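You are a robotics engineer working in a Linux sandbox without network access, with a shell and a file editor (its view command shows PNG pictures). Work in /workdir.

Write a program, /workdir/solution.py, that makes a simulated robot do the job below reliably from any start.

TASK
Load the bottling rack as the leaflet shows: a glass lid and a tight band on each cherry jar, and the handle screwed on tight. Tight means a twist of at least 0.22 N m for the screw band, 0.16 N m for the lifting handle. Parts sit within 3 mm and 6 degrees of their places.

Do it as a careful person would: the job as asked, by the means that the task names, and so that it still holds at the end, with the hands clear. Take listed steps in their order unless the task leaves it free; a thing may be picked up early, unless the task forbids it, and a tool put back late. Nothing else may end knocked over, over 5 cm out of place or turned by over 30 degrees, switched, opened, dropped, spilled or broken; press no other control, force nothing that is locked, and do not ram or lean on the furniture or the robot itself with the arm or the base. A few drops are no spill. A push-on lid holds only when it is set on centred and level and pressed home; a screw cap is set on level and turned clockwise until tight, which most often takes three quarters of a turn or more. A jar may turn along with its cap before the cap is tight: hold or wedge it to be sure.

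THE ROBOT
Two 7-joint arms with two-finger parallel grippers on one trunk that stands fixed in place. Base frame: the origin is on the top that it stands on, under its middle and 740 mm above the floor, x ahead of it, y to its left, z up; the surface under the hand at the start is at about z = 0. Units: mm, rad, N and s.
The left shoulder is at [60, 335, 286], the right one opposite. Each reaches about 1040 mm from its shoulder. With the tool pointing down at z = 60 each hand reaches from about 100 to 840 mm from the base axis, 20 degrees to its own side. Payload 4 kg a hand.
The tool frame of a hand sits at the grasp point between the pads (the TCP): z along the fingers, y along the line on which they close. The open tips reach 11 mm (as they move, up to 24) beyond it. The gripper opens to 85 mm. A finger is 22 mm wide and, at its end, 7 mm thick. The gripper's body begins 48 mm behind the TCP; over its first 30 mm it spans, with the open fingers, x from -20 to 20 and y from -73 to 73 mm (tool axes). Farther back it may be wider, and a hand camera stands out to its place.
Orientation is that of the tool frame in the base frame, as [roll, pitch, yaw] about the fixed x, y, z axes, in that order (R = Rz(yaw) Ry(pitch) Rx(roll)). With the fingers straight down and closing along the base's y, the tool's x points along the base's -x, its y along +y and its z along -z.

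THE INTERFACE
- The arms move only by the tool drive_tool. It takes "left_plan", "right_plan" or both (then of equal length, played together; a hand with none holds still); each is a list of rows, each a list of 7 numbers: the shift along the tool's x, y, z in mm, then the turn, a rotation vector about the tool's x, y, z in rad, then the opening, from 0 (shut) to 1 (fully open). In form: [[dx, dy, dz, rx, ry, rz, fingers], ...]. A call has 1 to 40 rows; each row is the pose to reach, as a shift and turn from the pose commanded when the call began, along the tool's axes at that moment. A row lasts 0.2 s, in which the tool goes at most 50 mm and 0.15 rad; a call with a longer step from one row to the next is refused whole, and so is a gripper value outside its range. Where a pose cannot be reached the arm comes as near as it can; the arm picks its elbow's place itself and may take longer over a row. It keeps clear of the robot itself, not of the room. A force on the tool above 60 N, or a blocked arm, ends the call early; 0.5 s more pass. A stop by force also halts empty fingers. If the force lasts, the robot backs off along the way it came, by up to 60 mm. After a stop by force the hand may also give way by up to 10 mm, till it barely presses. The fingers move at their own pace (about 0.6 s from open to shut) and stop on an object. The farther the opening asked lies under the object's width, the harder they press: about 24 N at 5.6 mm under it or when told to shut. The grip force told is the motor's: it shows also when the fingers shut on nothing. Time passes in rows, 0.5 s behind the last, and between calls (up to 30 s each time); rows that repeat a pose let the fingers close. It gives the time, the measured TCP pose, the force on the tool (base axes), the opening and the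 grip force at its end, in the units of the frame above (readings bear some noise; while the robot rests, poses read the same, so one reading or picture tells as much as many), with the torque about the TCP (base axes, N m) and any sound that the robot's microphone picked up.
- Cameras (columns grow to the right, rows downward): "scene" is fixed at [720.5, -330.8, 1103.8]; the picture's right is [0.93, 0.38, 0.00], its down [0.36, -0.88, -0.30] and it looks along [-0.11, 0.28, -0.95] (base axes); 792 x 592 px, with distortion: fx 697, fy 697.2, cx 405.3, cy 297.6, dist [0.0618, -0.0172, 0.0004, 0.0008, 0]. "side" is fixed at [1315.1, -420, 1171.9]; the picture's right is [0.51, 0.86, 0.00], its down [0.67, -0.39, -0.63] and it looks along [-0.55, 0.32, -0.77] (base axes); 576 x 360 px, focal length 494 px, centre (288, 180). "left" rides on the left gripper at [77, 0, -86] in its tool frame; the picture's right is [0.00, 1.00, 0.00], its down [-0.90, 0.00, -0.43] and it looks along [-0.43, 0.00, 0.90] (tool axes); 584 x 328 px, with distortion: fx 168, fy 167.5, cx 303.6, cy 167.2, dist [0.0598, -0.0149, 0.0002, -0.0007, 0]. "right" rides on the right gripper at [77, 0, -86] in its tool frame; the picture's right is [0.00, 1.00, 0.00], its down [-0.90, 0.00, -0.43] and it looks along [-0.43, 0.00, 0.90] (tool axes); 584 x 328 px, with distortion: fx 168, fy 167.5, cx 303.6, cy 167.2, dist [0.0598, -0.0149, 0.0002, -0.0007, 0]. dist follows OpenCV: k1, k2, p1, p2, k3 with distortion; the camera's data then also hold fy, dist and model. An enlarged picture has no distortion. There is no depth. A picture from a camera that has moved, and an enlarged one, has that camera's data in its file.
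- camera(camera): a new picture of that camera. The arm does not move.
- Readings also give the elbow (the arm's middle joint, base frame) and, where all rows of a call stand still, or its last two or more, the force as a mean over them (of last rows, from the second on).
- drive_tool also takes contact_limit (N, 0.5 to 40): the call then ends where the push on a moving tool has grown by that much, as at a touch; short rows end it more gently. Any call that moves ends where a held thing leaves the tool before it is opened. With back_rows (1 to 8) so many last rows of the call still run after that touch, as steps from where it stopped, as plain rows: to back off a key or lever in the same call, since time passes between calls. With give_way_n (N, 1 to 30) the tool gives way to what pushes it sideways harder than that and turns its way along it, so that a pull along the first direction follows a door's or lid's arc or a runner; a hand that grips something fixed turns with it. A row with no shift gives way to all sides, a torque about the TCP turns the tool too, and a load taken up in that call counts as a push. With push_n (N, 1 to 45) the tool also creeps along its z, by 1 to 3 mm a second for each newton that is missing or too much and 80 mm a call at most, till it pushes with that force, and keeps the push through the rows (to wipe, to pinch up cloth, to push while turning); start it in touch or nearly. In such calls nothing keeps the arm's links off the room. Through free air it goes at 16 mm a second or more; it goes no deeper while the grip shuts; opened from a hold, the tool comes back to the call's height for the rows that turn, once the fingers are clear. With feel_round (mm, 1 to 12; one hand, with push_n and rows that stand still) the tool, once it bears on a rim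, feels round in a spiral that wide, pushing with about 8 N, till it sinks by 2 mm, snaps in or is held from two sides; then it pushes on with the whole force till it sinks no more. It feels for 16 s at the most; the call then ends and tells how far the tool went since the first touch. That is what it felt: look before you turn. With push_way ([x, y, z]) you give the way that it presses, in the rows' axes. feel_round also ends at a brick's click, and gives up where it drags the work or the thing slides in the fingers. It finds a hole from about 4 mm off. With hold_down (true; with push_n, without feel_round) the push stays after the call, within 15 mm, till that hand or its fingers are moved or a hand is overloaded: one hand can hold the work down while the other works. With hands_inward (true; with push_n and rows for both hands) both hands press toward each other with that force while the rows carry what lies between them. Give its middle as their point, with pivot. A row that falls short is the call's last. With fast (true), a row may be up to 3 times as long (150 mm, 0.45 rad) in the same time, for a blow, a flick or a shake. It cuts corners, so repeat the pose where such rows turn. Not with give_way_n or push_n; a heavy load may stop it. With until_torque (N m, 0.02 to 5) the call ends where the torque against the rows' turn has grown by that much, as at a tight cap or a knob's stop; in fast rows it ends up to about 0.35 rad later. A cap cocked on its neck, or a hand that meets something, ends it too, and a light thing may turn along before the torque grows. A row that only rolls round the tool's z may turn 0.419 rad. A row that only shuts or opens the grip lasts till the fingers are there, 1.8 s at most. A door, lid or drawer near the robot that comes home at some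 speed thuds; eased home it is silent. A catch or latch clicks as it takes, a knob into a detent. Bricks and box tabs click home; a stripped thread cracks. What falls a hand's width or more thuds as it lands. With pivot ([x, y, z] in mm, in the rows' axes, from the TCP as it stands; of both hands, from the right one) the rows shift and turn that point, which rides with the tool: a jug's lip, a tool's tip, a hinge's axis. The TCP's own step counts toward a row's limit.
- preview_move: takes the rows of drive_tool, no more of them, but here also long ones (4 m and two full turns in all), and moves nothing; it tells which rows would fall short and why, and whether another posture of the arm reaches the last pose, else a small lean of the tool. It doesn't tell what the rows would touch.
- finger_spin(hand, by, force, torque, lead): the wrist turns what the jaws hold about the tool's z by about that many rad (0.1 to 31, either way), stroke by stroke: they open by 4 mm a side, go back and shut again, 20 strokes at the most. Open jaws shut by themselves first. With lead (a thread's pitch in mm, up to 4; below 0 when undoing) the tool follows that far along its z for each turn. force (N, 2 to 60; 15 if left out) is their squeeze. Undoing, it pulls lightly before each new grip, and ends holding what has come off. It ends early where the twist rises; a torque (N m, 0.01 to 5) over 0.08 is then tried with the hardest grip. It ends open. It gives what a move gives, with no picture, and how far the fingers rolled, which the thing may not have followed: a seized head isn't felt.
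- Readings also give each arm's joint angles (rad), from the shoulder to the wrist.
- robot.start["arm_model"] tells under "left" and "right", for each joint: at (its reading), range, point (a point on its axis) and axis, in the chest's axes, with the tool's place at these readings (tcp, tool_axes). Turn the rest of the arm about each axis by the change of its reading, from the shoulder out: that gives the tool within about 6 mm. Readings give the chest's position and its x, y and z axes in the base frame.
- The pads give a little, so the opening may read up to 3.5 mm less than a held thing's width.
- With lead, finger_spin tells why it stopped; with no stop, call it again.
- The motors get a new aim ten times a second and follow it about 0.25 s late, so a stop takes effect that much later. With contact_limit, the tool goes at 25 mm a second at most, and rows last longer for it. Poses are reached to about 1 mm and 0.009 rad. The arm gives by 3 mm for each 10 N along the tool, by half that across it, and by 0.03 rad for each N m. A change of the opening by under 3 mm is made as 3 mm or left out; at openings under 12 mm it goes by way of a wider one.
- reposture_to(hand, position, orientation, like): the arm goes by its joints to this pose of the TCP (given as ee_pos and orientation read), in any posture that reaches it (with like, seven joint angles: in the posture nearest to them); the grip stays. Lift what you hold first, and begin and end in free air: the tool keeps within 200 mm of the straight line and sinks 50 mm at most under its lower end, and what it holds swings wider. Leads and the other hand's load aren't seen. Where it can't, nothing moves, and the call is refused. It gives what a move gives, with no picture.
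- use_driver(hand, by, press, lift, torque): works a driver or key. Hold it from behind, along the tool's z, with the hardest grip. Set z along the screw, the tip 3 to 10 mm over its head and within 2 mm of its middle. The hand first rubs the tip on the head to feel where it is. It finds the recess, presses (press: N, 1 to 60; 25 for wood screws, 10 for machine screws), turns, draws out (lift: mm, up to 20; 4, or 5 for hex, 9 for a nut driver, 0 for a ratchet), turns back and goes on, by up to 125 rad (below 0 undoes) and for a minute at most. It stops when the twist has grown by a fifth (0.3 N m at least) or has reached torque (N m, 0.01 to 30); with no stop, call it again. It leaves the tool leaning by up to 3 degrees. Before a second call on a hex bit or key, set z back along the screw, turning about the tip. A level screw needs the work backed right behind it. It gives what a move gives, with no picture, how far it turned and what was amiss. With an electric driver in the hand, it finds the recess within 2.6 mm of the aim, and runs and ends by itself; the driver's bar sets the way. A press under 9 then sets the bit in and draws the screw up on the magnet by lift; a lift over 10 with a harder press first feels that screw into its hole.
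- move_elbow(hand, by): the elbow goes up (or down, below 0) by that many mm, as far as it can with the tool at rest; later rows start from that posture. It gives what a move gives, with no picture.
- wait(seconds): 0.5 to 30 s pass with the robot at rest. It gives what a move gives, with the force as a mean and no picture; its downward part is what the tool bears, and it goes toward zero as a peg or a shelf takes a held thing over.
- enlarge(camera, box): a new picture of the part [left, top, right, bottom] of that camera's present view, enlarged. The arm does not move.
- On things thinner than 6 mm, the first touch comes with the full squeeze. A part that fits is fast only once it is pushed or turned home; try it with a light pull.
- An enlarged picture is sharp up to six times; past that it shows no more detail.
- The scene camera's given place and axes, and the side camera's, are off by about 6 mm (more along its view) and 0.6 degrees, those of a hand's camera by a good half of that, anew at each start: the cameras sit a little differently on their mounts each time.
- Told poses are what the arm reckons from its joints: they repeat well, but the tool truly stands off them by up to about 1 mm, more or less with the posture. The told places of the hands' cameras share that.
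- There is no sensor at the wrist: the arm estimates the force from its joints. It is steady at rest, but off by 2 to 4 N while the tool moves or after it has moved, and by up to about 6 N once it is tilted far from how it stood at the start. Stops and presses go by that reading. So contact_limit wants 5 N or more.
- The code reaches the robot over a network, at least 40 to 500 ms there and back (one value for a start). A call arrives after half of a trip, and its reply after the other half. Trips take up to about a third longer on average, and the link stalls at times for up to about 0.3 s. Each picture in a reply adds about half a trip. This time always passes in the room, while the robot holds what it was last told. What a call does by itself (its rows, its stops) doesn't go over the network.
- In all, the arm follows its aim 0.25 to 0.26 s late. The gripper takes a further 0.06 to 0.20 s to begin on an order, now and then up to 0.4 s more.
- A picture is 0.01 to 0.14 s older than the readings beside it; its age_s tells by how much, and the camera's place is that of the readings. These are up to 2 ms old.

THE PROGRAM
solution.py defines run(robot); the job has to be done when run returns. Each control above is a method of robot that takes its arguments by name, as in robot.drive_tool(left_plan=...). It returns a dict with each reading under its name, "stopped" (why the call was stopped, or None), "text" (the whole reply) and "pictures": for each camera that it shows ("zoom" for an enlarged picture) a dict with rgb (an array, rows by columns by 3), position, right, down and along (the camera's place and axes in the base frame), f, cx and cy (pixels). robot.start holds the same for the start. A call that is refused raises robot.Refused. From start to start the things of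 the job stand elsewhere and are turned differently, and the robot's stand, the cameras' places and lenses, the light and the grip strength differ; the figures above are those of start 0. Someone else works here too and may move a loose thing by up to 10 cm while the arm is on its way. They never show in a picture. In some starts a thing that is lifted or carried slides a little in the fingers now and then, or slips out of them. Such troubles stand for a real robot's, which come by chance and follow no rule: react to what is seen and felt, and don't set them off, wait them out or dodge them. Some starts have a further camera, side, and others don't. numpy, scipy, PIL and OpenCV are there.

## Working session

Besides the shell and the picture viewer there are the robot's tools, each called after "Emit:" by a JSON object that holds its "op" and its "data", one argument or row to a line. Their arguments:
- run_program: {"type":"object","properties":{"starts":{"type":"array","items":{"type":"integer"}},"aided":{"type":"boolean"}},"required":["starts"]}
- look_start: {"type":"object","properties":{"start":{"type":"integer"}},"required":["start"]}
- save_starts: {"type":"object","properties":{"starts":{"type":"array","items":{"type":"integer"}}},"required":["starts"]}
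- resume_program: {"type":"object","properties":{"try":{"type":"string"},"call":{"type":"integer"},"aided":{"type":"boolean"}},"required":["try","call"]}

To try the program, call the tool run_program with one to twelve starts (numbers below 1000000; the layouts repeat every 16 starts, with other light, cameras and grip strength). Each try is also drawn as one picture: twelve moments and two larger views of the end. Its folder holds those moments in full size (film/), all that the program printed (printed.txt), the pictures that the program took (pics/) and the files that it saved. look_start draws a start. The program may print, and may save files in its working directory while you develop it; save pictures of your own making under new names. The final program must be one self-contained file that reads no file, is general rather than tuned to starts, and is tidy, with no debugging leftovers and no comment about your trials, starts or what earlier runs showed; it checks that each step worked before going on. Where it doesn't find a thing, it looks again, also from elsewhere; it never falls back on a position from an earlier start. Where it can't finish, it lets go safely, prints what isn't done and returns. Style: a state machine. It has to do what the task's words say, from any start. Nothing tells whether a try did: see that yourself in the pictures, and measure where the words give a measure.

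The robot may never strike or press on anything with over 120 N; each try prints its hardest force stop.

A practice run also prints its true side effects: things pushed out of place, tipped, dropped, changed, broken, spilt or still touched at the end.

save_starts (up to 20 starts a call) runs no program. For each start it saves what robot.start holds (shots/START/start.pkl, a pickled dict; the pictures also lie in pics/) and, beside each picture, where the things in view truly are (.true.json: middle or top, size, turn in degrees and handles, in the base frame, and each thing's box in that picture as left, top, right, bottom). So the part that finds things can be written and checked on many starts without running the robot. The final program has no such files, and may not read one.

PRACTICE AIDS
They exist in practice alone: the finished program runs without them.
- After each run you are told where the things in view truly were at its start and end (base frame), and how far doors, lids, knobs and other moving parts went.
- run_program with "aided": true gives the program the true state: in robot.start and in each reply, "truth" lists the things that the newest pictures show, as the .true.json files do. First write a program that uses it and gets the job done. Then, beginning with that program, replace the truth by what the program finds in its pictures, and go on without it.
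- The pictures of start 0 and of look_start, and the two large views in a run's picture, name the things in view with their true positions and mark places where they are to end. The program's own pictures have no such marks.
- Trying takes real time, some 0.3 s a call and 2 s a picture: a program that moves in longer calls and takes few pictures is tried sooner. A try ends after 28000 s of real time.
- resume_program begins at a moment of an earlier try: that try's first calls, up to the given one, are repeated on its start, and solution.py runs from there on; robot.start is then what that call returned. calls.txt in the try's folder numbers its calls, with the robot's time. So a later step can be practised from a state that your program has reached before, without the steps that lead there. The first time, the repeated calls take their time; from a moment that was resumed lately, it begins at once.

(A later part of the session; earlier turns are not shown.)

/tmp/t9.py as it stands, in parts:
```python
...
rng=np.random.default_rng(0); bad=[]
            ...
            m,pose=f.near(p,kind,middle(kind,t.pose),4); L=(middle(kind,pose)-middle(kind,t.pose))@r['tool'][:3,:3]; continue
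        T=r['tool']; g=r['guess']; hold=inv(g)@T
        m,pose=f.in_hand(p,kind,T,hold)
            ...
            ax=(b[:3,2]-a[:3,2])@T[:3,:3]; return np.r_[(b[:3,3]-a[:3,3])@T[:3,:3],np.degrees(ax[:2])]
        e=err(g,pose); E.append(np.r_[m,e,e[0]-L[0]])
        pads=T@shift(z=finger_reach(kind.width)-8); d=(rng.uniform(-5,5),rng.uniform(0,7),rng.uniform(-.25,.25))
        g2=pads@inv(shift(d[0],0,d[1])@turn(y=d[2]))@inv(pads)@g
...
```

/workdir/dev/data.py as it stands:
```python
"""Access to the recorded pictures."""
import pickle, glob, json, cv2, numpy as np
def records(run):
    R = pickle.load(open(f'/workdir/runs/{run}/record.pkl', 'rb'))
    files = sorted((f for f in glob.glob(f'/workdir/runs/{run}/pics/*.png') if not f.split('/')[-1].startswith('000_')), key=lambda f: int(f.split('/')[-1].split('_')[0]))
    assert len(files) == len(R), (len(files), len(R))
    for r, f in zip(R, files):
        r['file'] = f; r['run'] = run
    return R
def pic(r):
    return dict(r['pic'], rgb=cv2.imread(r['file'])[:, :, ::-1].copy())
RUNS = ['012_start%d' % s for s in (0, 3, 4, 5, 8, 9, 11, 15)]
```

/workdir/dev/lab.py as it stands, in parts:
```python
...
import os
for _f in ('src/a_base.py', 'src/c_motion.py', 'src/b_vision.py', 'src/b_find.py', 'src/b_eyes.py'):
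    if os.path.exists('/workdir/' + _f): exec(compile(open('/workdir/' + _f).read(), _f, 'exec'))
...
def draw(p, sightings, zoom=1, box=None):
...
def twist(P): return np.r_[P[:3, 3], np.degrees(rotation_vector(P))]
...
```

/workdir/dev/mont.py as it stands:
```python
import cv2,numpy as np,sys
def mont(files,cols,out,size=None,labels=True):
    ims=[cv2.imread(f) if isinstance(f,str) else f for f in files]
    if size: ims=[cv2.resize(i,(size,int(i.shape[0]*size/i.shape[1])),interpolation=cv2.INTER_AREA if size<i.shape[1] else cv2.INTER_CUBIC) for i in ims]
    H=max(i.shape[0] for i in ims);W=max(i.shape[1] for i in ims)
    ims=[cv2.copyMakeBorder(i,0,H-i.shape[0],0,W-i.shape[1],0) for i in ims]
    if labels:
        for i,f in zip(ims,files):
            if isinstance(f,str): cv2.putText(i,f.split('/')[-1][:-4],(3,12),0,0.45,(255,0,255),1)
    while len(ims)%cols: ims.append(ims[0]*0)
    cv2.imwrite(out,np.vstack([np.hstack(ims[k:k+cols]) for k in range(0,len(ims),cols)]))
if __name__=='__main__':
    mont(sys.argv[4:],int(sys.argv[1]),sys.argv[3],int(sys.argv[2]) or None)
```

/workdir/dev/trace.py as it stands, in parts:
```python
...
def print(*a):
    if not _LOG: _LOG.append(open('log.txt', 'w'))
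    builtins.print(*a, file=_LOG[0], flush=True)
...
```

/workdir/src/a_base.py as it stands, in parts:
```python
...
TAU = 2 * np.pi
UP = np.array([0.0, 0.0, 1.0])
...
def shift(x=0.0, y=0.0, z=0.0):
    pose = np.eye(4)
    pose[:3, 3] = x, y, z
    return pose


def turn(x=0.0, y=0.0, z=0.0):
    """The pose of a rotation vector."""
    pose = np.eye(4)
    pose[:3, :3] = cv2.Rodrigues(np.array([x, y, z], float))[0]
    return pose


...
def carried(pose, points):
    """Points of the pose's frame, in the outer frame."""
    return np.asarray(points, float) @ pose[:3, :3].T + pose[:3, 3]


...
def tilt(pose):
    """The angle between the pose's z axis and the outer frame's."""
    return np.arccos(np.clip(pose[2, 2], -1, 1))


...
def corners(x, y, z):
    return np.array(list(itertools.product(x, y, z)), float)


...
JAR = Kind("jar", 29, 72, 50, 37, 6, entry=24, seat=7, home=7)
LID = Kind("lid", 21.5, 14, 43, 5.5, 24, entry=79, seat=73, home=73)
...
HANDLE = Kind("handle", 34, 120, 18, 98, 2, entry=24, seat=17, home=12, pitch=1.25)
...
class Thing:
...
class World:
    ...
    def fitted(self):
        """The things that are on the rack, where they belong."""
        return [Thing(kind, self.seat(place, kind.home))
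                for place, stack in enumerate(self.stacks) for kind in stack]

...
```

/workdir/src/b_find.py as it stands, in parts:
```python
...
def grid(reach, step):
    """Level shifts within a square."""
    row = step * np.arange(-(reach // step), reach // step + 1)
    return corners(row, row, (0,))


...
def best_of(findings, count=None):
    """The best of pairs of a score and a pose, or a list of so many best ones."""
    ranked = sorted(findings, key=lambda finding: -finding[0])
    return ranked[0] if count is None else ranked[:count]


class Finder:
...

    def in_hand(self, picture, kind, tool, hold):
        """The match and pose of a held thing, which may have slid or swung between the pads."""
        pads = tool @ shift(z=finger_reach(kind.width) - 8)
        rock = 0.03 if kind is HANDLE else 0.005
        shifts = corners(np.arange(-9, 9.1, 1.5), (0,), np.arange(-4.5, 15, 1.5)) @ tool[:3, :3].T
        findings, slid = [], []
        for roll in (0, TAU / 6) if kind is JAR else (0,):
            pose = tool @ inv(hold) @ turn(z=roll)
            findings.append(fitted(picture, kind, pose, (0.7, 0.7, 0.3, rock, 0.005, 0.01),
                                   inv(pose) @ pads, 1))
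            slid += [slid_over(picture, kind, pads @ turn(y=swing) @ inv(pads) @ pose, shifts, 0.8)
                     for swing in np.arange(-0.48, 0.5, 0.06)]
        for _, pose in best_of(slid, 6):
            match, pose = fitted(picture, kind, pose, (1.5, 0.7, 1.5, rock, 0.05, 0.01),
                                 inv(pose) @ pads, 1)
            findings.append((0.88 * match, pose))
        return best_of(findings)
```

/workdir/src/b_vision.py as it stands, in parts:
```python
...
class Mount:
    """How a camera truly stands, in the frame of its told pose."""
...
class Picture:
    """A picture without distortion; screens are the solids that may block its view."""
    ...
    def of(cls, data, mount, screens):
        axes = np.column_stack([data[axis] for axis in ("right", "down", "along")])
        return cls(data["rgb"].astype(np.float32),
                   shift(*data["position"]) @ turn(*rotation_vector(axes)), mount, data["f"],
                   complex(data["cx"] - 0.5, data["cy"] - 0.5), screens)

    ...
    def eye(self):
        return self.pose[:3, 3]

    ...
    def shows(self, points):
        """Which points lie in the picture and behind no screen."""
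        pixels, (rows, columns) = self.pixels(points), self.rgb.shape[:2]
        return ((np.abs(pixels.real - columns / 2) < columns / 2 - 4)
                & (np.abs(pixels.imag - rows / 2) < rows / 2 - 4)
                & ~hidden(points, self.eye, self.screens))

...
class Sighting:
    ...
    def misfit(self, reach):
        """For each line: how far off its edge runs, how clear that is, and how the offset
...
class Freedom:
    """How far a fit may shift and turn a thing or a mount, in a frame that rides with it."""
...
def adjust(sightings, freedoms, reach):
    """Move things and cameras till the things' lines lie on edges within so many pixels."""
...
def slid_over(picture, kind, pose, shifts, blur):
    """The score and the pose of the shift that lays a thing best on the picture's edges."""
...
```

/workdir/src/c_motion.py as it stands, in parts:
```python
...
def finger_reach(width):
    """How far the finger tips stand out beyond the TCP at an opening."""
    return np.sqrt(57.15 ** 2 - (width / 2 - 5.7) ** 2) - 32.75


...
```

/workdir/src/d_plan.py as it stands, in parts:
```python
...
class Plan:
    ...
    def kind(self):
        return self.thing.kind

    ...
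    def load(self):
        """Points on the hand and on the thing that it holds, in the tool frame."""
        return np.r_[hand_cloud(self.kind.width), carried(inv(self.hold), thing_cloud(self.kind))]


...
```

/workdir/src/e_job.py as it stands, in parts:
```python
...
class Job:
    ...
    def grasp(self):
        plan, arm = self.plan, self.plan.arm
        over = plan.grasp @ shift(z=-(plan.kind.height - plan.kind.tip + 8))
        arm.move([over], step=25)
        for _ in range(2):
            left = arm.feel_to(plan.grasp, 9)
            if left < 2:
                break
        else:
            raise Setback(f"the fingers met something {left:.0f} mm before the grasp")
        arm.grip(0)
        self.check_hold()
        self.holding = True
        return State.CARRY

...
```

View /tmp/m.png

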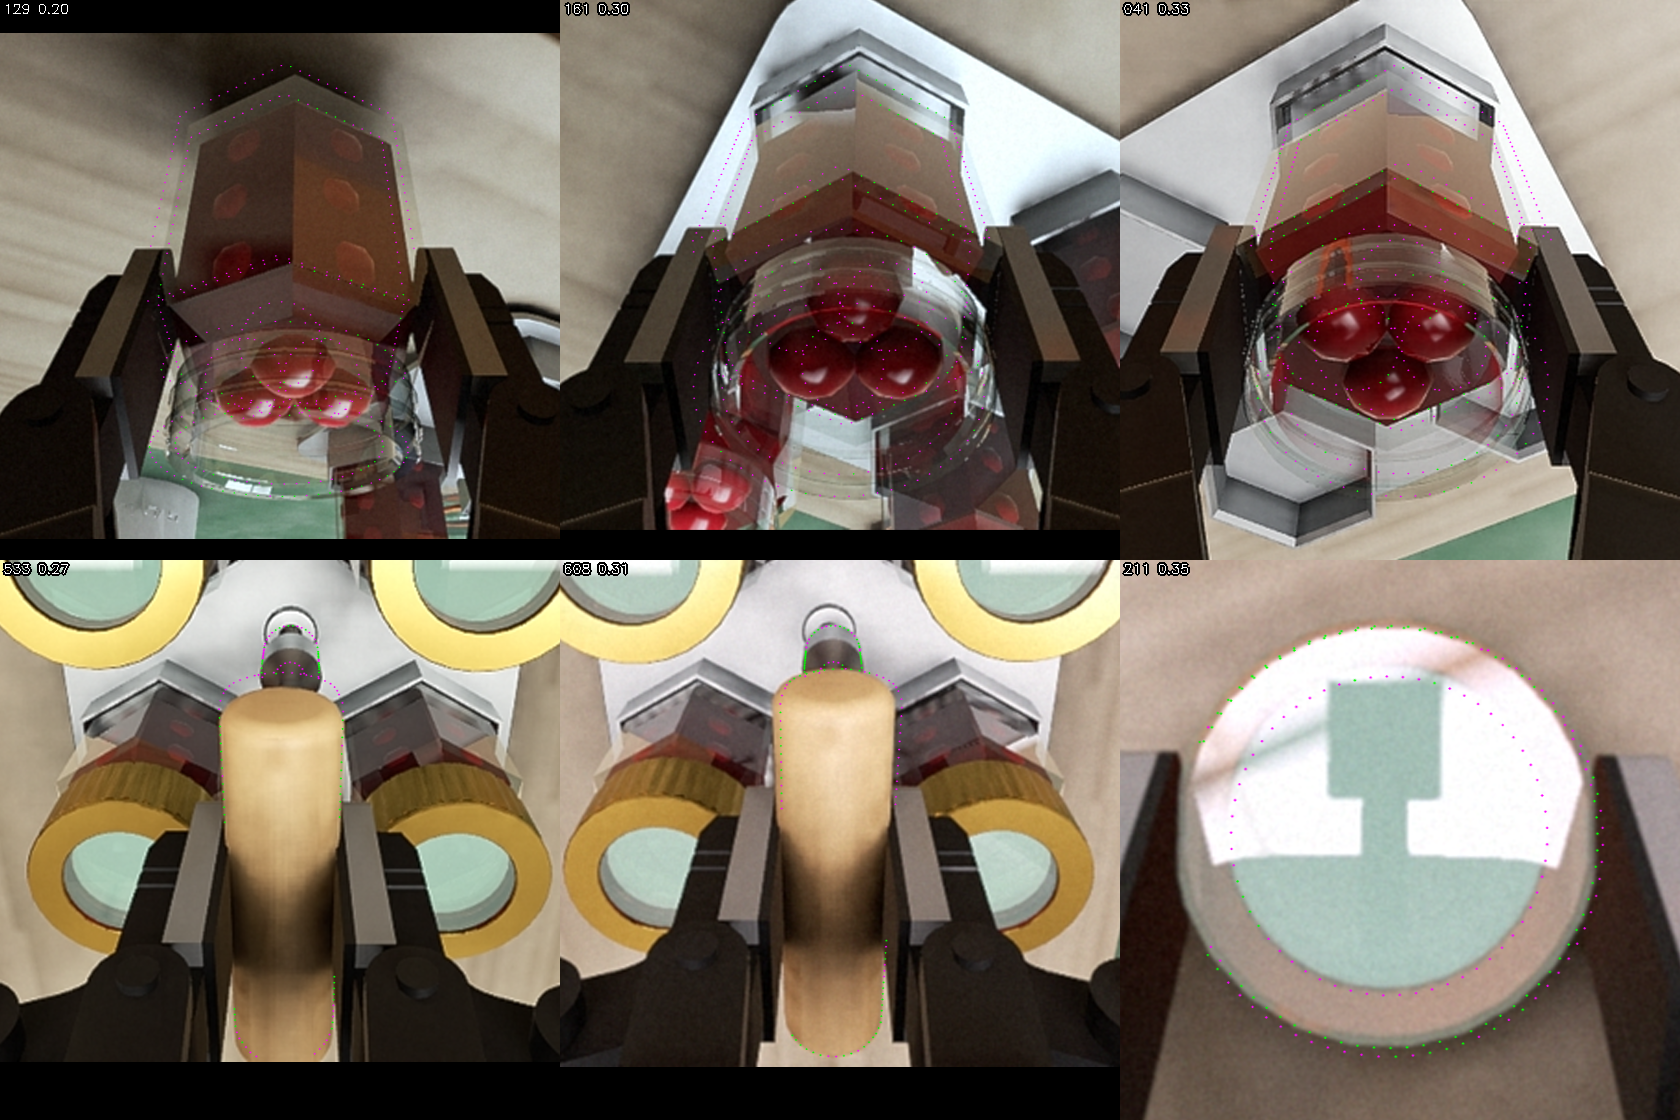

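```bash
cd /workdir; python3 - <<'E'
s=open('src/b_find.py').read()
a=s.index('    def in_hand')
s=s[:a]+'''    def in_hand(self, picture, kind, tool, hold):
        """The match and pose of a held thing, which may have slid or swung between the pads."""
        pads, expected = tool @ shift(z=finger_reach(kind.width) - 8), tool @ inv(hold)
        grip = carried(inv(expected), pads[:3, 3])

        def discounted(score, pose):
            slide = carried(pose, grip) - pads[:3, 3]
            return score / (1 + 0.03 * norm(slide[:2]) + 0.01 * abs(slide[2]) + 0.03 * max(slide[2], 0)
                            + 0.7 * tilt(inv(expected) @ pose)), pose

        shifts = grid(1, 1) [:, [0, 1, 2]]
        guesses = []
        small = corners(np.arange(-3, 3.1, 0.6), np.arange(-1.8, 2, 0.6), (0,)) @ tool[:3, :3].T
        small = (small + np.outer(np.arange(-1.5, 14, 0.75), -UP)[:, None]).reshape(-1, 3)
        large = corners(np.arange(-9, 9.1, 0.9), (-1, 0, 1), np.arange(-3, 13, 1.2)) @ tool[:3, :3].T
        for roll in (0, TAU / 6) if kind is JAR else (0,):
            for swing in np.arange(-0.45, 0.46, 0.03):
                pose = pads @ turn(y=swing) @ inv(pads) @ expected @ turn(z=roll)
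                guesses.append(discounted(*slid_over(picture, kind, pose, large, 0.5)))
                if abs(swing) < 0.01:
                    guesses += [discounted(*slid_over(picture, kind, pose, part, 0.4)) for part in np.array_split(small, 4)]
        spread = (0.7, 0.7, 0.5, 0.03 if kind is HANDLE else 0.005, 0.015, 0.01)
        return best_of([discounted(*fitted(picture, kind, pose, spread, inv(pose) @ pads, 0.6))
                        for _, pose in best_of(guesses, 6)])
'''
open('src/b_find.py','w').write(s)
s=open('/tmp/t9.py').read()
s=s.replace("T=r['tool']; g=r['guess'];","T=r['tool']; g=shift(*T[:3,0]*L[0])@r['guess'];").replace(",e[0]-L[0]]","]")
s=s.replace("d=(rng.uniform(-5,5),rng.uniform(0,7),rng.uniform(-.25,.25))","d=(rng.uniform(-3,3),rng.uniform(0,7),rng.uniform(-.15,.15))")
open('/tmp/t9.py','w').write(s)
E
export OMP_NUM_THREADS=1; python3 /tmp/t9.py jar > /tmp/o1 & python3 /tmp/t9.py lid band handle; wait; cat /tmp/o1
```

```text
  start0 211 tilt 0 [ 0.46 -2.94 -1.71  2.78 -1.02  0.13] slid 0.35 [ 2.22 -0.06 -1.62 -7.85 -0.07]
  start3 163 tilt 0 [ 0.53  0.62 -0.26  4.75 -0.54 -0.07] slid 0.49 [ 0.23  0.   -0.26 -0.25 -0.03]
  start5 209 tilt 0 [ 0.61  0.31 -1.15  1.77  0.1  -0.09] slid 0.54 [ 0.33  0.02 -0.39 -0.37  0.  ]
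  start8 176 tilt 0 [ 0.61 -0.09  1.88  1.14 -0.19  0.2 ] slid 0.57 [-0.34 -0.01  0.39  0.37 -0.05]
lid 34 match [0.41 0.55 0.61] med [ 0.19  0.13  0.61 -0.25 -0.04] mad [0.46 1.04 0.68 0.3  0.11] slid med [ 0.26  0.   -0.29 -0.26 -0.  ] mad [0.25 0.02 0.28 0.28 0.03] s 0.61
  start9 521 tilt 0 [ 0.67  0.69 -0.52  1.21 -0.93 -0.2 ] slid 0.56 [-2.09  0.06  0.98  3.84 -0.01]
  start15 221 tilt 12 [ 0.44 -1.08  1.51  2.97  4.62  0.6 ] slid 0.4 [ 0.13  0.01 -0.12 -0.03  0.01]
  start15 264 tilt 0 [ 0.81 -1.34  0.64  1.8   0.09  0.1 ] slid 0.69 [-0.18 -0.   -0.33  0.88  0.01]
band 50 match [0.44 0.6  0.66] med [-0.09 -0.37  0.54 -0.19 -0.08] mad [0.48 0.59 0.63 0.69 0.13] slid med [-0. -0.  0.  0.  0.] mad [0.17 0.01 0.14 0.23 0.02] s 0.61
  start0 493 tilt 0 [ 0.44  1.33  2.   -0.84 -0.45 -0.84] slid 0.3 [ 5.42 -1.98  1.84 -3.03  0.92]
  start4 533 tilt 0 [ 0.39 -0.21  0.18 -0.98 -0.28 -0.39] slid 0.35 [-5.27 -0.22  1.63  2.24  0.02]
  start5 535 tilt 0 [ 0.43  2.17  1.6  -0.64 -0.41 -0.85] slid 0.38 [ 7.62 -2.29 -0.52 -3.64  1.21]
handle 7 match [0.39 0.39 0.4 ] med [ 0.45  0.18 -0.64 -0.41 -0.09] mad [0.72 2.13 0.09 0.19 0.46] slid med [-0.01 -0.05  0.04 -0.01  0.  ] mad [0.44 0.07 0.83 0.04 0.01] s 0.49
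  start5 077 tilt 0 [ 0.6  -2.38  0.96  0.7   0.14 -0.02] slid 0.59 [ 0.01  0.01 -0.   -0.01 -0.03]
  start8 129 tilt 0 [ 0.49 -0.97  2.01  0.68  0.27 -0.16] slid 0.47 [-0.02  0.    0.01  0.01 -0.03]
  start9 118 tilt 0 [ 0.44  0.13 -0.54  1.6  -0.12  0.16] slid 0.37 [-2.1  -0.31 -1.96  5.3  -0.35]
jar 40 match [0.44 0.48 0.57] med [-0.51  0.62  0.16  0.13 -0.03] mad [0.59 0.76 0.43 0.24 0.17] slid med [ 0.01  0.   -0.01  0.   -0.  ] mad [0.03 0.02 0.06 0.02 0.03] s 2.14
```

```bash
cd /workdir; cat > /tmp/t11.py <<'E'
exec(open('/workdir/dev/lab.py').read())
cal=pickle.load(open('/tmp/cal.pkl','rb'))
def seg(a,b,n):
    a,b=np.array(a,float),np.array(b,float); m=a+np.outer((np.arange(n)+.5)/n,b-a); w=(b-a)/norm(b-a)/2; return np.stack([m-w,m+w],1)
def fingers(q,w):
    X,dy,dz,T=q; z=finger_reach(w)+dz; out=[[] for _ in range(5)]
    for s in (1,-1):
        y=s*(w/2+dy); yo=y+s*T
        for k,e in enumerate((seg((X,y+s*1.5,z),(X,yo-s*1.5,z),8),seg((X-2,y,z),(-X+2,y,z),16),seg((-X,y,z-2),(-X,y,z-25),16),seg((X,y,z-2),(X,y,z-25),16),seg((X,yo,z-1),(X,yo,z-9),8))): out[k].append(e)
    return [np.concatenate(o) for o in out]
class S(Sighting):
    def __init__(s,p,th,parts):
        e=np.concatenate(parts); s.ok=p.shows(carried(th.pose,e[:,0])); s.picture,s.thing,s.lines=p,th,e[s.ok]; s.weights=np.ones(len(s.lines))
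q=np.array([11,0,0,7.]); items=[]
for run in RUNS:
    for r in records(run)[:70]:
        if r['tag'] in('look','placed'):
            items.append((run,r,Picture.of(pic(r),Mount(cal[run,r['cam']][0]),[]),Thing(LID,r['tool'].copy())))
for it in range(4):
    A=np.eye(4); b=np.zeros(4); fam=[]
    for run,r,p,th in items:
        parts=fingers(q,r['width']); s=S(p,th,parts)
        if len(s.lines)<20: continue
        adjust([s],[Freedom(th,(2,2,2,1e-4,1e-4,1e-4))],8 if it==0 else 2)
        off,c,sl=s.misfit(1.5); e=np.concatenate(parts); J=np.array([((np.concatenate(fingers(q+1e-4*np.eye(4)[k],r['width']))-e)[s.ok].mean(1)@th.pose[:3,:3].T*sl).sum(1)/1e-4 for k in range(4)]).T
        J[:,2]=0; w=c/(1+off**2); A+=J.T*w@J; b+=J.T*w@off
        ids=np.concatenate([np.full(len(x),i) for i,x in enumerate(parts)])[s.ok]; fam.append([c[ids==i].mean() if (ids==i).any() else np.nan for i in range(5)])
    q+=np.linalg.solve(A,b)*1.3; print(q,np.nanmean(fam,0))
allm=[]
for key in cal:
    D=np.array([np.r_[(inv(r['tool'])@th.pose)[:3,3],r['width']] for run,r,p,th in items if (run,r['cam'])==key and r['kind']!='rack'])
    print(key[0][4:],key[1],len(D),np.median(D[:,:3],0),D[:,:3].std(0)); allm+=[np.c_[D[:,:3]-np.median(D[:,:3],0),D[:,3]]]
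D=np.concatenate(allm)
for lo,hi in((25,35),(50,58),(58,70)): k=(D[:,3]>lo)&(D[:,3]<hi); print(lo,hi,k.sum(),np.median(D[k],0))
ims=[draw(p,[S(p,th,fingers(q,r['width']))],3)[350:,300:1450] for run,r,p,th in items[0:60:30]]
mont(ims,2,'/tmp/m.png',900)
E
python3 /tmp/t11.py 2>&1 | grep -v Warn
```

```text
[10.94  0.03  0.    6.77] [0.11 0.92 0.71 0.67 0.38]
[10.9   0.06  0.    6.54] [0.1  0.92 0.83 0.7  0.52]
[10.85  0.08  0.    6.51] [0.1  0.91 0.87 0.7  0.59]
[10.81  0.09  0.    6.51] [0.1  0.91 0.88 0.7  0.59]
start0 left 12 [ 0.82 -0.45 -0.44] [0.96 0.91 1.16]
start0 right 19 [-0.08 -0.08 -1.2 ] [1.05 0.43 0.5 ]
start3 left 10 [ 1.54  0.53 -1.75] [0.88 0.28 0.97]
start3 right 19 [ 0.5  -0.42 -0.82] [0.41 0.35 0.7 ]
start4 left 14 [-0.28  0.33  0.19] [1.08 0.27 0.41]
start4 right 17 [-0.21 -1.06 -0.49] [0.57 0.42 0.3 ]
start5 left 12 [ 0.64  0.47 -0.29] [0.56 0.93 0.71]
start5 right 18 [ 0.01 -0.45 -1.15] [0.53 0.67 0.3 ]
start8 left 14 [-0.61  1.63 -0.77] [0.54 0.44 0.74]
start8 right 16 [-0.61 -0.55 -1.03] [0.84 0.56 0.32]
start9 left 18 [-0.54  0.34 -0.33] [0.9  0.91 0.29]
start9 right 9 [ 1.36 -0.74 -0.77] [0.48 0.68 0.54]
start11 left 10 [ 0.44  0.84 -0.89] [0.53 0.68 0.95]
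Traceback (most recent call last):
  File "/tmp/t11.py", line 32, in <module>
    print(key[0][4:],key[1],len(D),np.median(D[:,:3],0),D[:,:3].std(0)); allm+=[np.c_[D[:,:3]-np.median(D[:,:3],0),D[:,3]]]
                                             ~^^^^^^
IndexError: too many indices for array: array is 1-dimensional, but 2 were indexed
```

View /tmp/m.png

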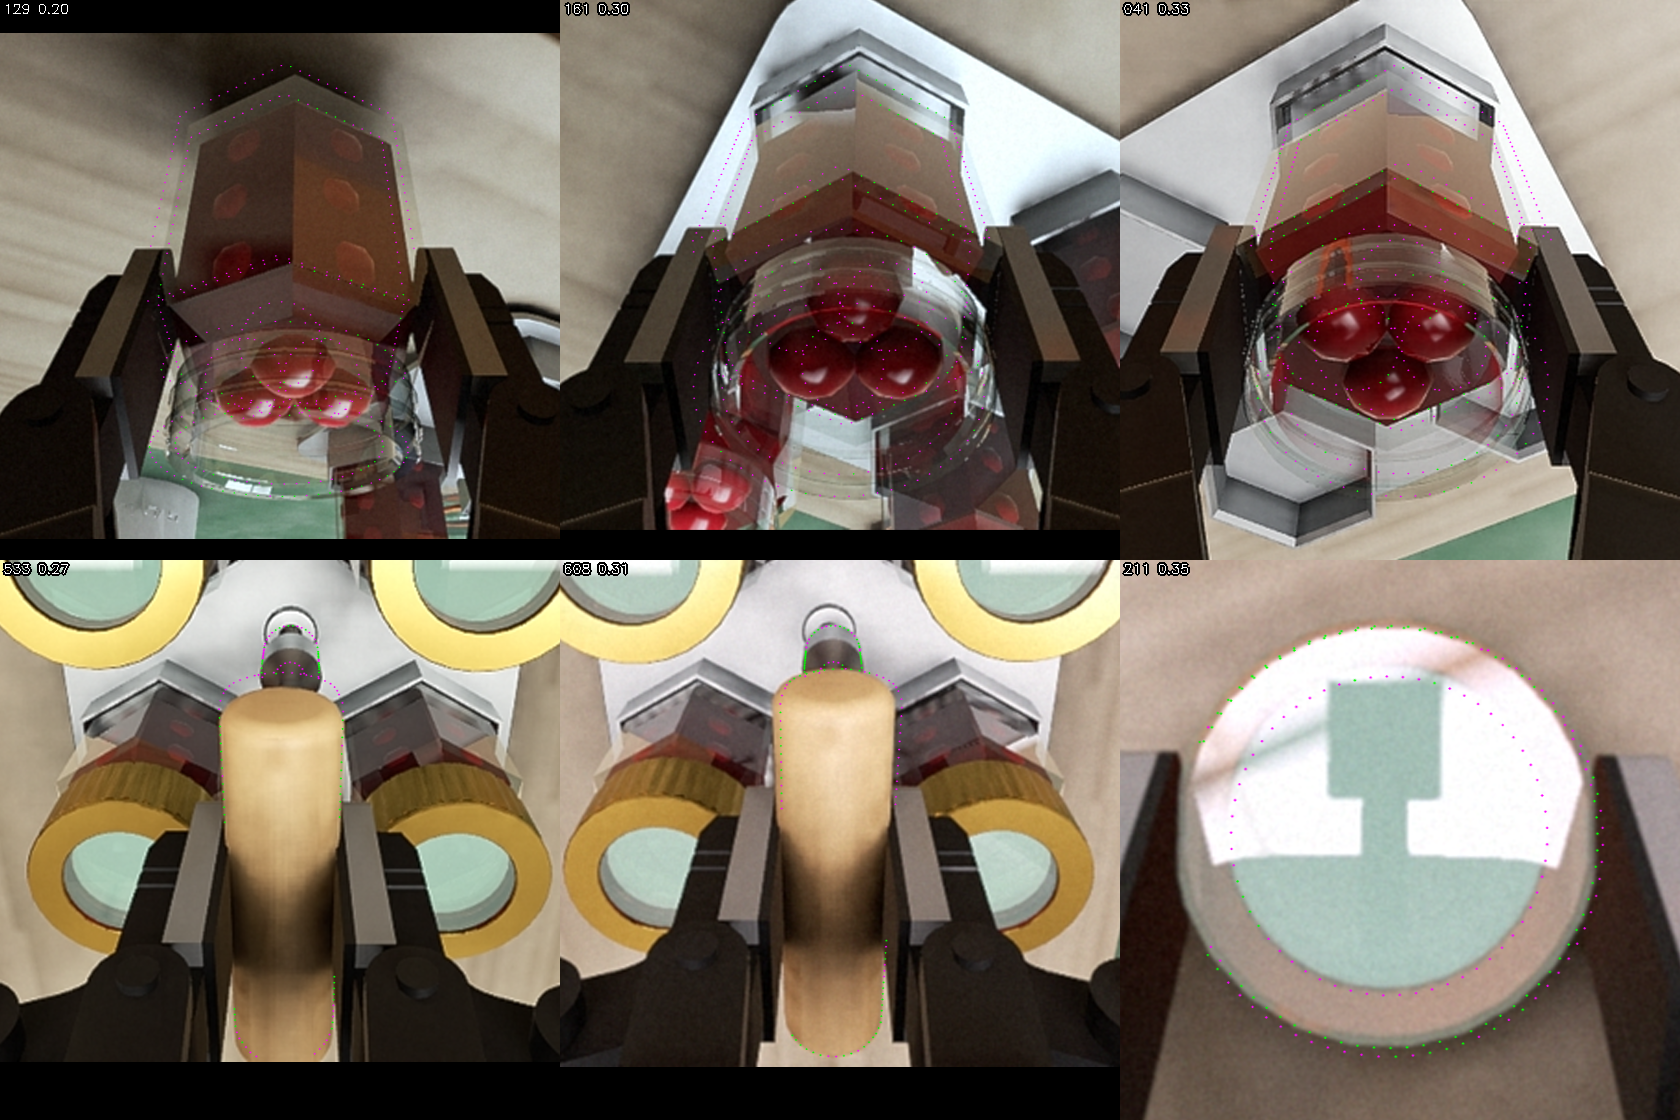

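```bash
cd /workdir; python3 - <<'E'
s=open('/tmp/t11.py').read()
a=s.index('allm=[]')
s=s[:a].replace("for run in RUNS:","for run in RUNS[:1]+RUNS[4:5]:").replace("range(4):\n    A","range(2):\n    A").replace("[11,0,0,7.]","[10.8,0.1,0,6.5]")+'''
for run,r,p,th in items[:22]: print(r['cam'],r['tag'],r['kind'],r['width'],(inv(r['tool'])@th.pose)[:3,3],twist(inv(r['tool'])@p.told)[:3])
ims=[draw(p,[S(p,th,fingers(q,r['width']))],3)[450:,200:1550] for run,r,p,th in items[0:40:20]]
mont(ims,1,'/tmp/m.png')
'''
open('/tmp/t11.py','w').write(s)
E
python3 /tmp/t11.py 2>&1 | grep -v Warn
```

```text
[10.74  0.12  0.    6.5 ] [0.06 0.92 0.81 0.66 0.58]
[10.72  0.12  0.    6.5 ] [0.06 0.92 0.88 0.66 0.58]
right look jar 62.1 [ 0.26 -0.61 -1.36] [ 76.96  -0.7  -87.22]
right placed jar 62.4 [ 0.31 -0.63 -0.6 ] [ 76.87  -0.53 -86.5 ]
right look jar 62.4 [ 1.97  0.45 -1.1 ] [ 75.86   0.35 -86.87]
right placed jar 62.4 [ 0.43 -0.22  0.61] [ 75.7    0.48 -86.8 ]
right look jar 62.4 [ 2.41  0.53 -1.2 ] [ 76.23   0.52 -86.95]
right placed jar 62.4 [-0.91  0.38 -1.12] [ 75.9    0.37 -86.8 ]
left look jar 62.4 [-0.38  0.84  0.02] [ 76.28   1.25 -85.44]
left placed jar 62.4 [ 0.19  0.9  -0.12] [ 76.62   1.46 -85.15]
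left look lid 55.7 [1.16 0.74 0.2 ] [ 77.78   1.15 -85.53]
left placed lid 55.2 [ 1.2   0.47 -0.4 ] [ 77.68   0.93 -85.56]
left look lid 55.2 [ 1.82 -0.6  -0.21] [ 78.35  -0.12 -85.39]
left placed lid 55.2 [ 1.62 -0.33 -0.43] [ 78.38   0.16 -85.64]
left look lid 55.2 [ 1.27 -0.25  0.15] [ 78.09   0.32 -85.54]
left placed lid 54.7 [ 2.26 -0.61 -0.45] [ 78.18  -0.09 -85.16]
left look lid 54.7 [ 1.41 -1.42 -0.45] [ 77.7   -1.11 -85.1 ]
left look lid 55.2 [ 0.4  -1.19  0.38] [ 76.93  -0.89 -85.04]
left look lid 55.2 [ 0.08 -1.86 -0.1 ] [ 76.53  -1.35 -85.46]
left placed lid 55.2 [ 0.38 -1.67 -0.46] [ 76.7   -1.21 -85.47]
right look band 64.3 [-0.51  0.88 -1.24] [ 76.35   1.   -87.25]
right placed band 65.3 [-1.15  0.06 -0.49] [ 75.85   0.   -86.8 ]
right look band 65.3 [ 1.6  -0.08 -0.7 ] [ 75.77  -0.04 -87.1 ]
right look band 64.3 [-0.98  0.01 -1.15] [ 75.81   0.01 -86.97]
```

View /tmp/m.png

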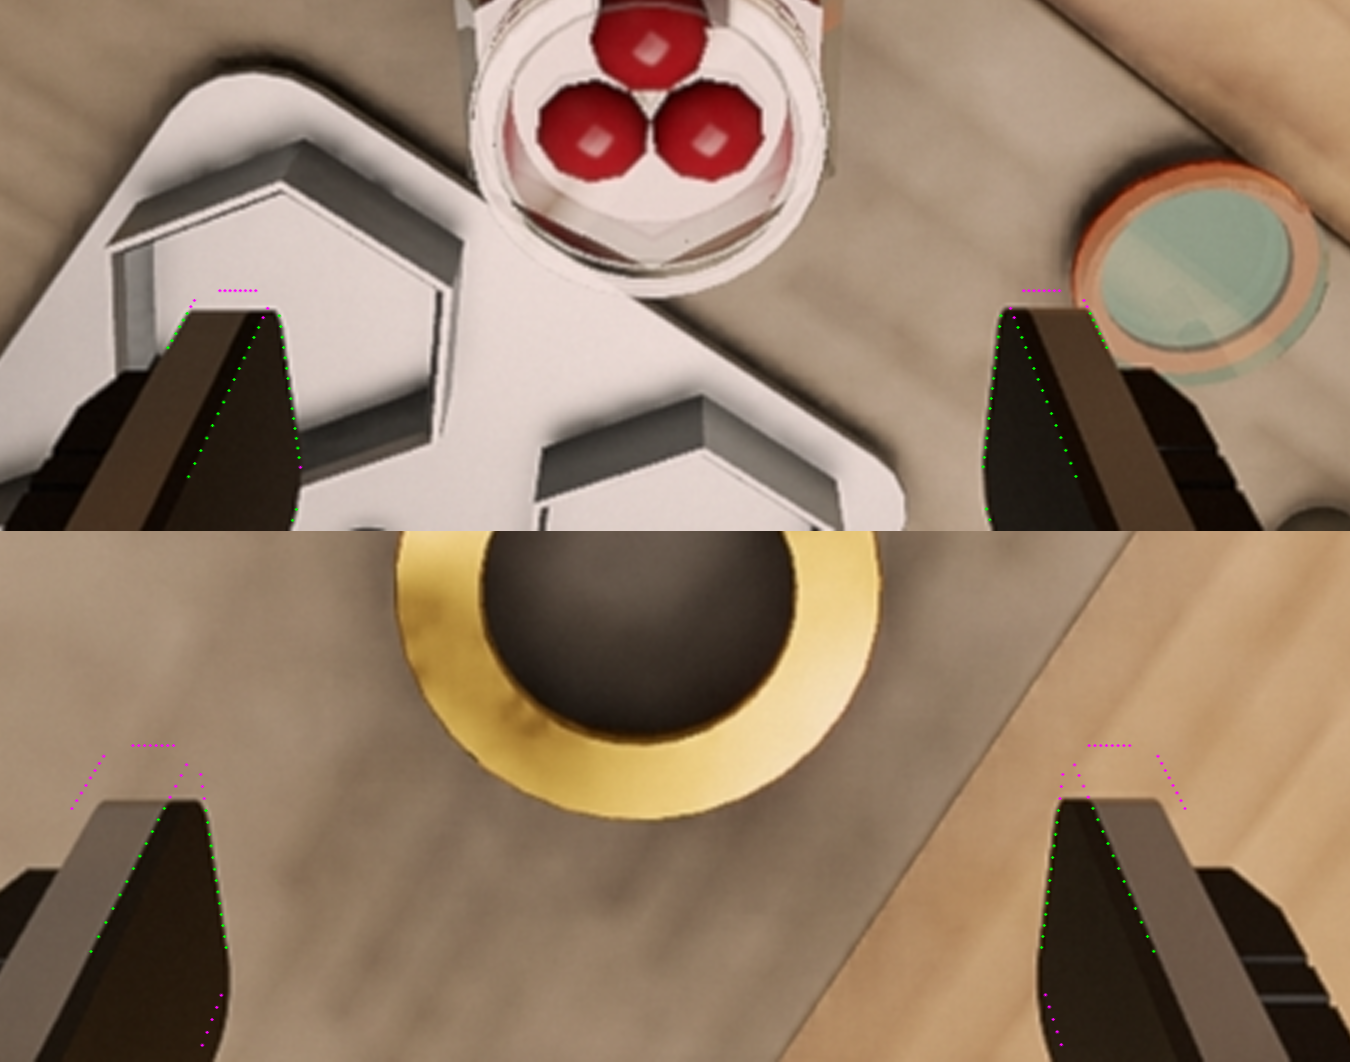

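```bash
cd /workdir && wc -l src/*.py dev/*.py && cat src/a_base.py
```

```text
   194 src/a_base.py
   123 src/b_find.py
   359 src/b_vision.py
   317 src/c_motion.py
   244 src/d_plan.py
   320 src/e_job.py
    12 dev/data.py
    21 dev/e1.py
    30 dev/e2.py
    23 dev/e3.py
    17 dev/e4.py
    23 dev/e5.py
    40 dev/e6.py
    75 dev/fake.py
    24 dev/iktest.py
    56 dev/lab.py
    13 dev/mont.py
    51 dev/trace.py
   130 dev/truth_eyes.py
    23 dev/vis.py
    64 dev/xlib.py
  2159 total
"""Loads the bottling rack: four jars, a glass lid and a tight band on each, then the handle.

Lengths are in mm and angles in rad. A pose is a 4 x 4 matrix in the base frame. The frame of
a thing sits in the middle of its foot, with z up along its axis.
"""
import itertools
from collections import Counter
from copy import copy
from dataclasses import dataclass, field, replace
from enum import Enum, auto
from functools import cached_property, lru_cache

import cv2
import numpy as np
from numpy.linalg import inv, norm
from scipy.spatial import ConvexHull
from scipy.spatial.transform import Rotation


class Setback(Exception):
    """A step did not go as planned."""


# ------------------------------------------------------------------------------- poses

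TAU = 2 * np.pi
UP = np.array([0.0, 0.0, 1.0])
FLIP = np.diag([1.0, -1.0, -1.0, 1.0])


def shift(x=0.0, y=0.0, z=0.0):
    pose = np.eye(4)
    pose[:3, 3] = x, y, z
    return pose


def turn(x=0.0, y=0.0, z=0.0):
    """The pose of a rotation vector."""
    pose = np.eye(4)
    pose[:3, :3] = cv2.Rodrigues(np.array([x, y, z], float))[0]
    return pose


def rotation_vector(pose):
    return cv2.Rodrigues(np.ascontiguousarray(pose[:3, :3]))[0].ravel()


def carried(pose, points):
    """Points of the pose's frame, in the outer frame."""
    return np.asarray(points, float) @ pose[:3, :3].T + pose[:3, 3]


def wrapped(angle, period=TAU):
    return (angle + period / 2) % period - period / 2


def lean(pose):
    """The rotation vector that tips the vertical into the line of the pose's z axis."""
    x, y, z = pose[:3, 2] * (1 if pose[2, 2] >= 0 else -1)
    side = np.hypot(x, y)
    return np.array([-y, x, 0.0]) * (np.arctan2(side, z) / side if side > 1e-9 else 1.0)


def tilt(pose):
    """The angle between the pose's z axis and the outer frame's."""
    return np.arccos(np.clip(pose[2, 2], -1, 1))


def heading(pose):
    """The compass direction of the pose's x axis, with its lean taken out."""
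    x, y, _ = turn(*-lean(pose))[:3, :3] @ pose[:3, 0]
    return np.arctan2(y, x)


def upright(position, angle=0.0):
    return shift(*position) @ turn(z=angle)


def apart(a, b):
    """The level distance of two poses."""
    return norm(a[:2, 3] - b[:2, 3])


def ring(radius, z, count=16, start=0.0):
    angles = start + np.arange(count) * TAU / count
    return np.c_[radius * np.cos(angles), radius * np.sin(angles), np.full(count, float(z))]


def corners(x, y, z):
    return np.array(list(itertools.product(x, y, z)), float)


# ------------------------------------------------------------------------------- things

@dataclass(frozen=True)
class Kind:
    name: str
    radius: float      # of the footprint
    height: float
    width: float       # between the pads
    tip: float         # height of the finger tips over its foot in a grasp
    sides: int         # the number of headings from which it is grasped
    entry: float = 0   # height of its foot over the rack's foot where it first meets its seat,
    seat: float = 0    # where it is set on,
    home: float = 0    # and where it ends
    pitch: float = 0   # of its thread


JAR = Kind("jar", 29, 72, 50, 37, 6, entry=24, seat=7, home=7)
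LID = Kind("lid", 21.5, 14, 43, 5.5, 24, entry=79, seat=73, home=73)
BAND = Kind("band", 26, 21, 52, 6, 24, entry=87, seat=76, home=68, pitch=5.0)
HANDLE = Kind("handle", 34, 120, 18, 98, 2, entry=24, seat=17, home=12, pitch=1.25)
RACK = Kind("rack", 106, 24, 8, 13.5, 2)
BOARD = Kind("board", 398, 10, 0, 0, 2)
LEAFLET = Kind("leaflet", 231, 265, 0, 0, 2)

LAYERS = (JAR, LID, BAND)
POCKETS = ((43, 43), (-43, 43), (-43, -43), (43, -43))
STUD = len(POCKETS)
PLACES = POCKETS + ((0, 0),)
BOARD_HALF = np.array([370.0, 145.0])
LEAFLET_HALF = np.array([210.0, 96.5])


@dataclass(eq=False)
class Thing:
    kind: Kind
    pose: np.ndarray

    def solids(self):
        """Convex point sets that enclose the thing."""
        return [carried(self.pose, points) for points in outline(self.kind)]


@lru_cache(None)
def outline(kind):
    if kind is HANDLE:
        return [corners((-34, 34), (-9, 9), (102, 120)), np.r_[ring(9, 0), ring(9, 102)]]
    if kind is BOARD:
        return [corners(*np.outer(BOARD_HALF, (-1, 1)), (0, kind.height))]
    if kind is LEAFLET:
        length, depth = LEAFLET_HALF
        return [corners((-length - 4, length + 4), np.array([-1, 1]) * (depth * (1 - share) + 3),
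                        (0, kind.height * (share + 0.04))) for share in np.arange(0, 1, 0.04)]
    if kind is RACK:
        parts = [corners((-80, 80), (-80, 80), (0, 7)), ring(9, 12), ring(4, 24)]
        for x, y in POCKETS:
            rims = np.stack([ring(29.5, 23, 6), ring(33.5, 23, 6)], 1) + (x, y, 0)
            parts += [np.r_[rims[k - 1], rims[k]] for k in range(6)]
        return parts
    count = 6 if kind is JAR else 16
    return [np.r_[ring(kind.radius, 0, count), ring(kind.radius, kind.height, count)]]


@dataclass
class World:
    """What is believed to be where."""
    board: Thing = None
    leaflet: Thing = None
    rack: Thing = None
    loose: list = field(default_factory=list)
    stacks: list = field(default_factory=lambda: [[] for _ in PLACES])

    def seat(self, place, height):
        return self.rack.pose @ shift(*PLACES[place], height)

    def fitted(self):
        """The things that are on the rack, where they belong."""
        return [Thing(kind, self.seat(place, kind.home))
                for place, stack in enumerate(self.stacks) for kind in stack]

    def things(self):
        fixed = [thing for thing in (self.board, self.leaflet, self.rack) if thing]
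        return fixed + self.loose + (self.fitted() if self.rack else [])

    def inside_board(self, points):
        """How far points lie inside the board's edge; below 0 outside."""
        return (BOARD_HALF - np.abs(carried(inv(self.board.pose), points)[..., :2])).min(axis=-1)

    def inside_rack(self, points):
        return 80 - np.abs(carried(inv(self.rack.pose), points)[..., :2]).max(axis=-1)

    def ground(self, points, margin=0.0):
        """The height of the table or the board, taken as wider by a margin."""
        return BOARD.height * (self.inside_board(points) > -margin)

    def next_step(self):
        """The kind of part that the leaflet asks for next, and the places that lack it."""
        for layer, kind in enumerate(LAYERS):
            places = [place for place in range(STUD) if len(self.stacks[place]) == layer]
            if places:
                return kind, places
        return (None, []) if self.stacks[STUD] else (HANDLE, [STUD])
```

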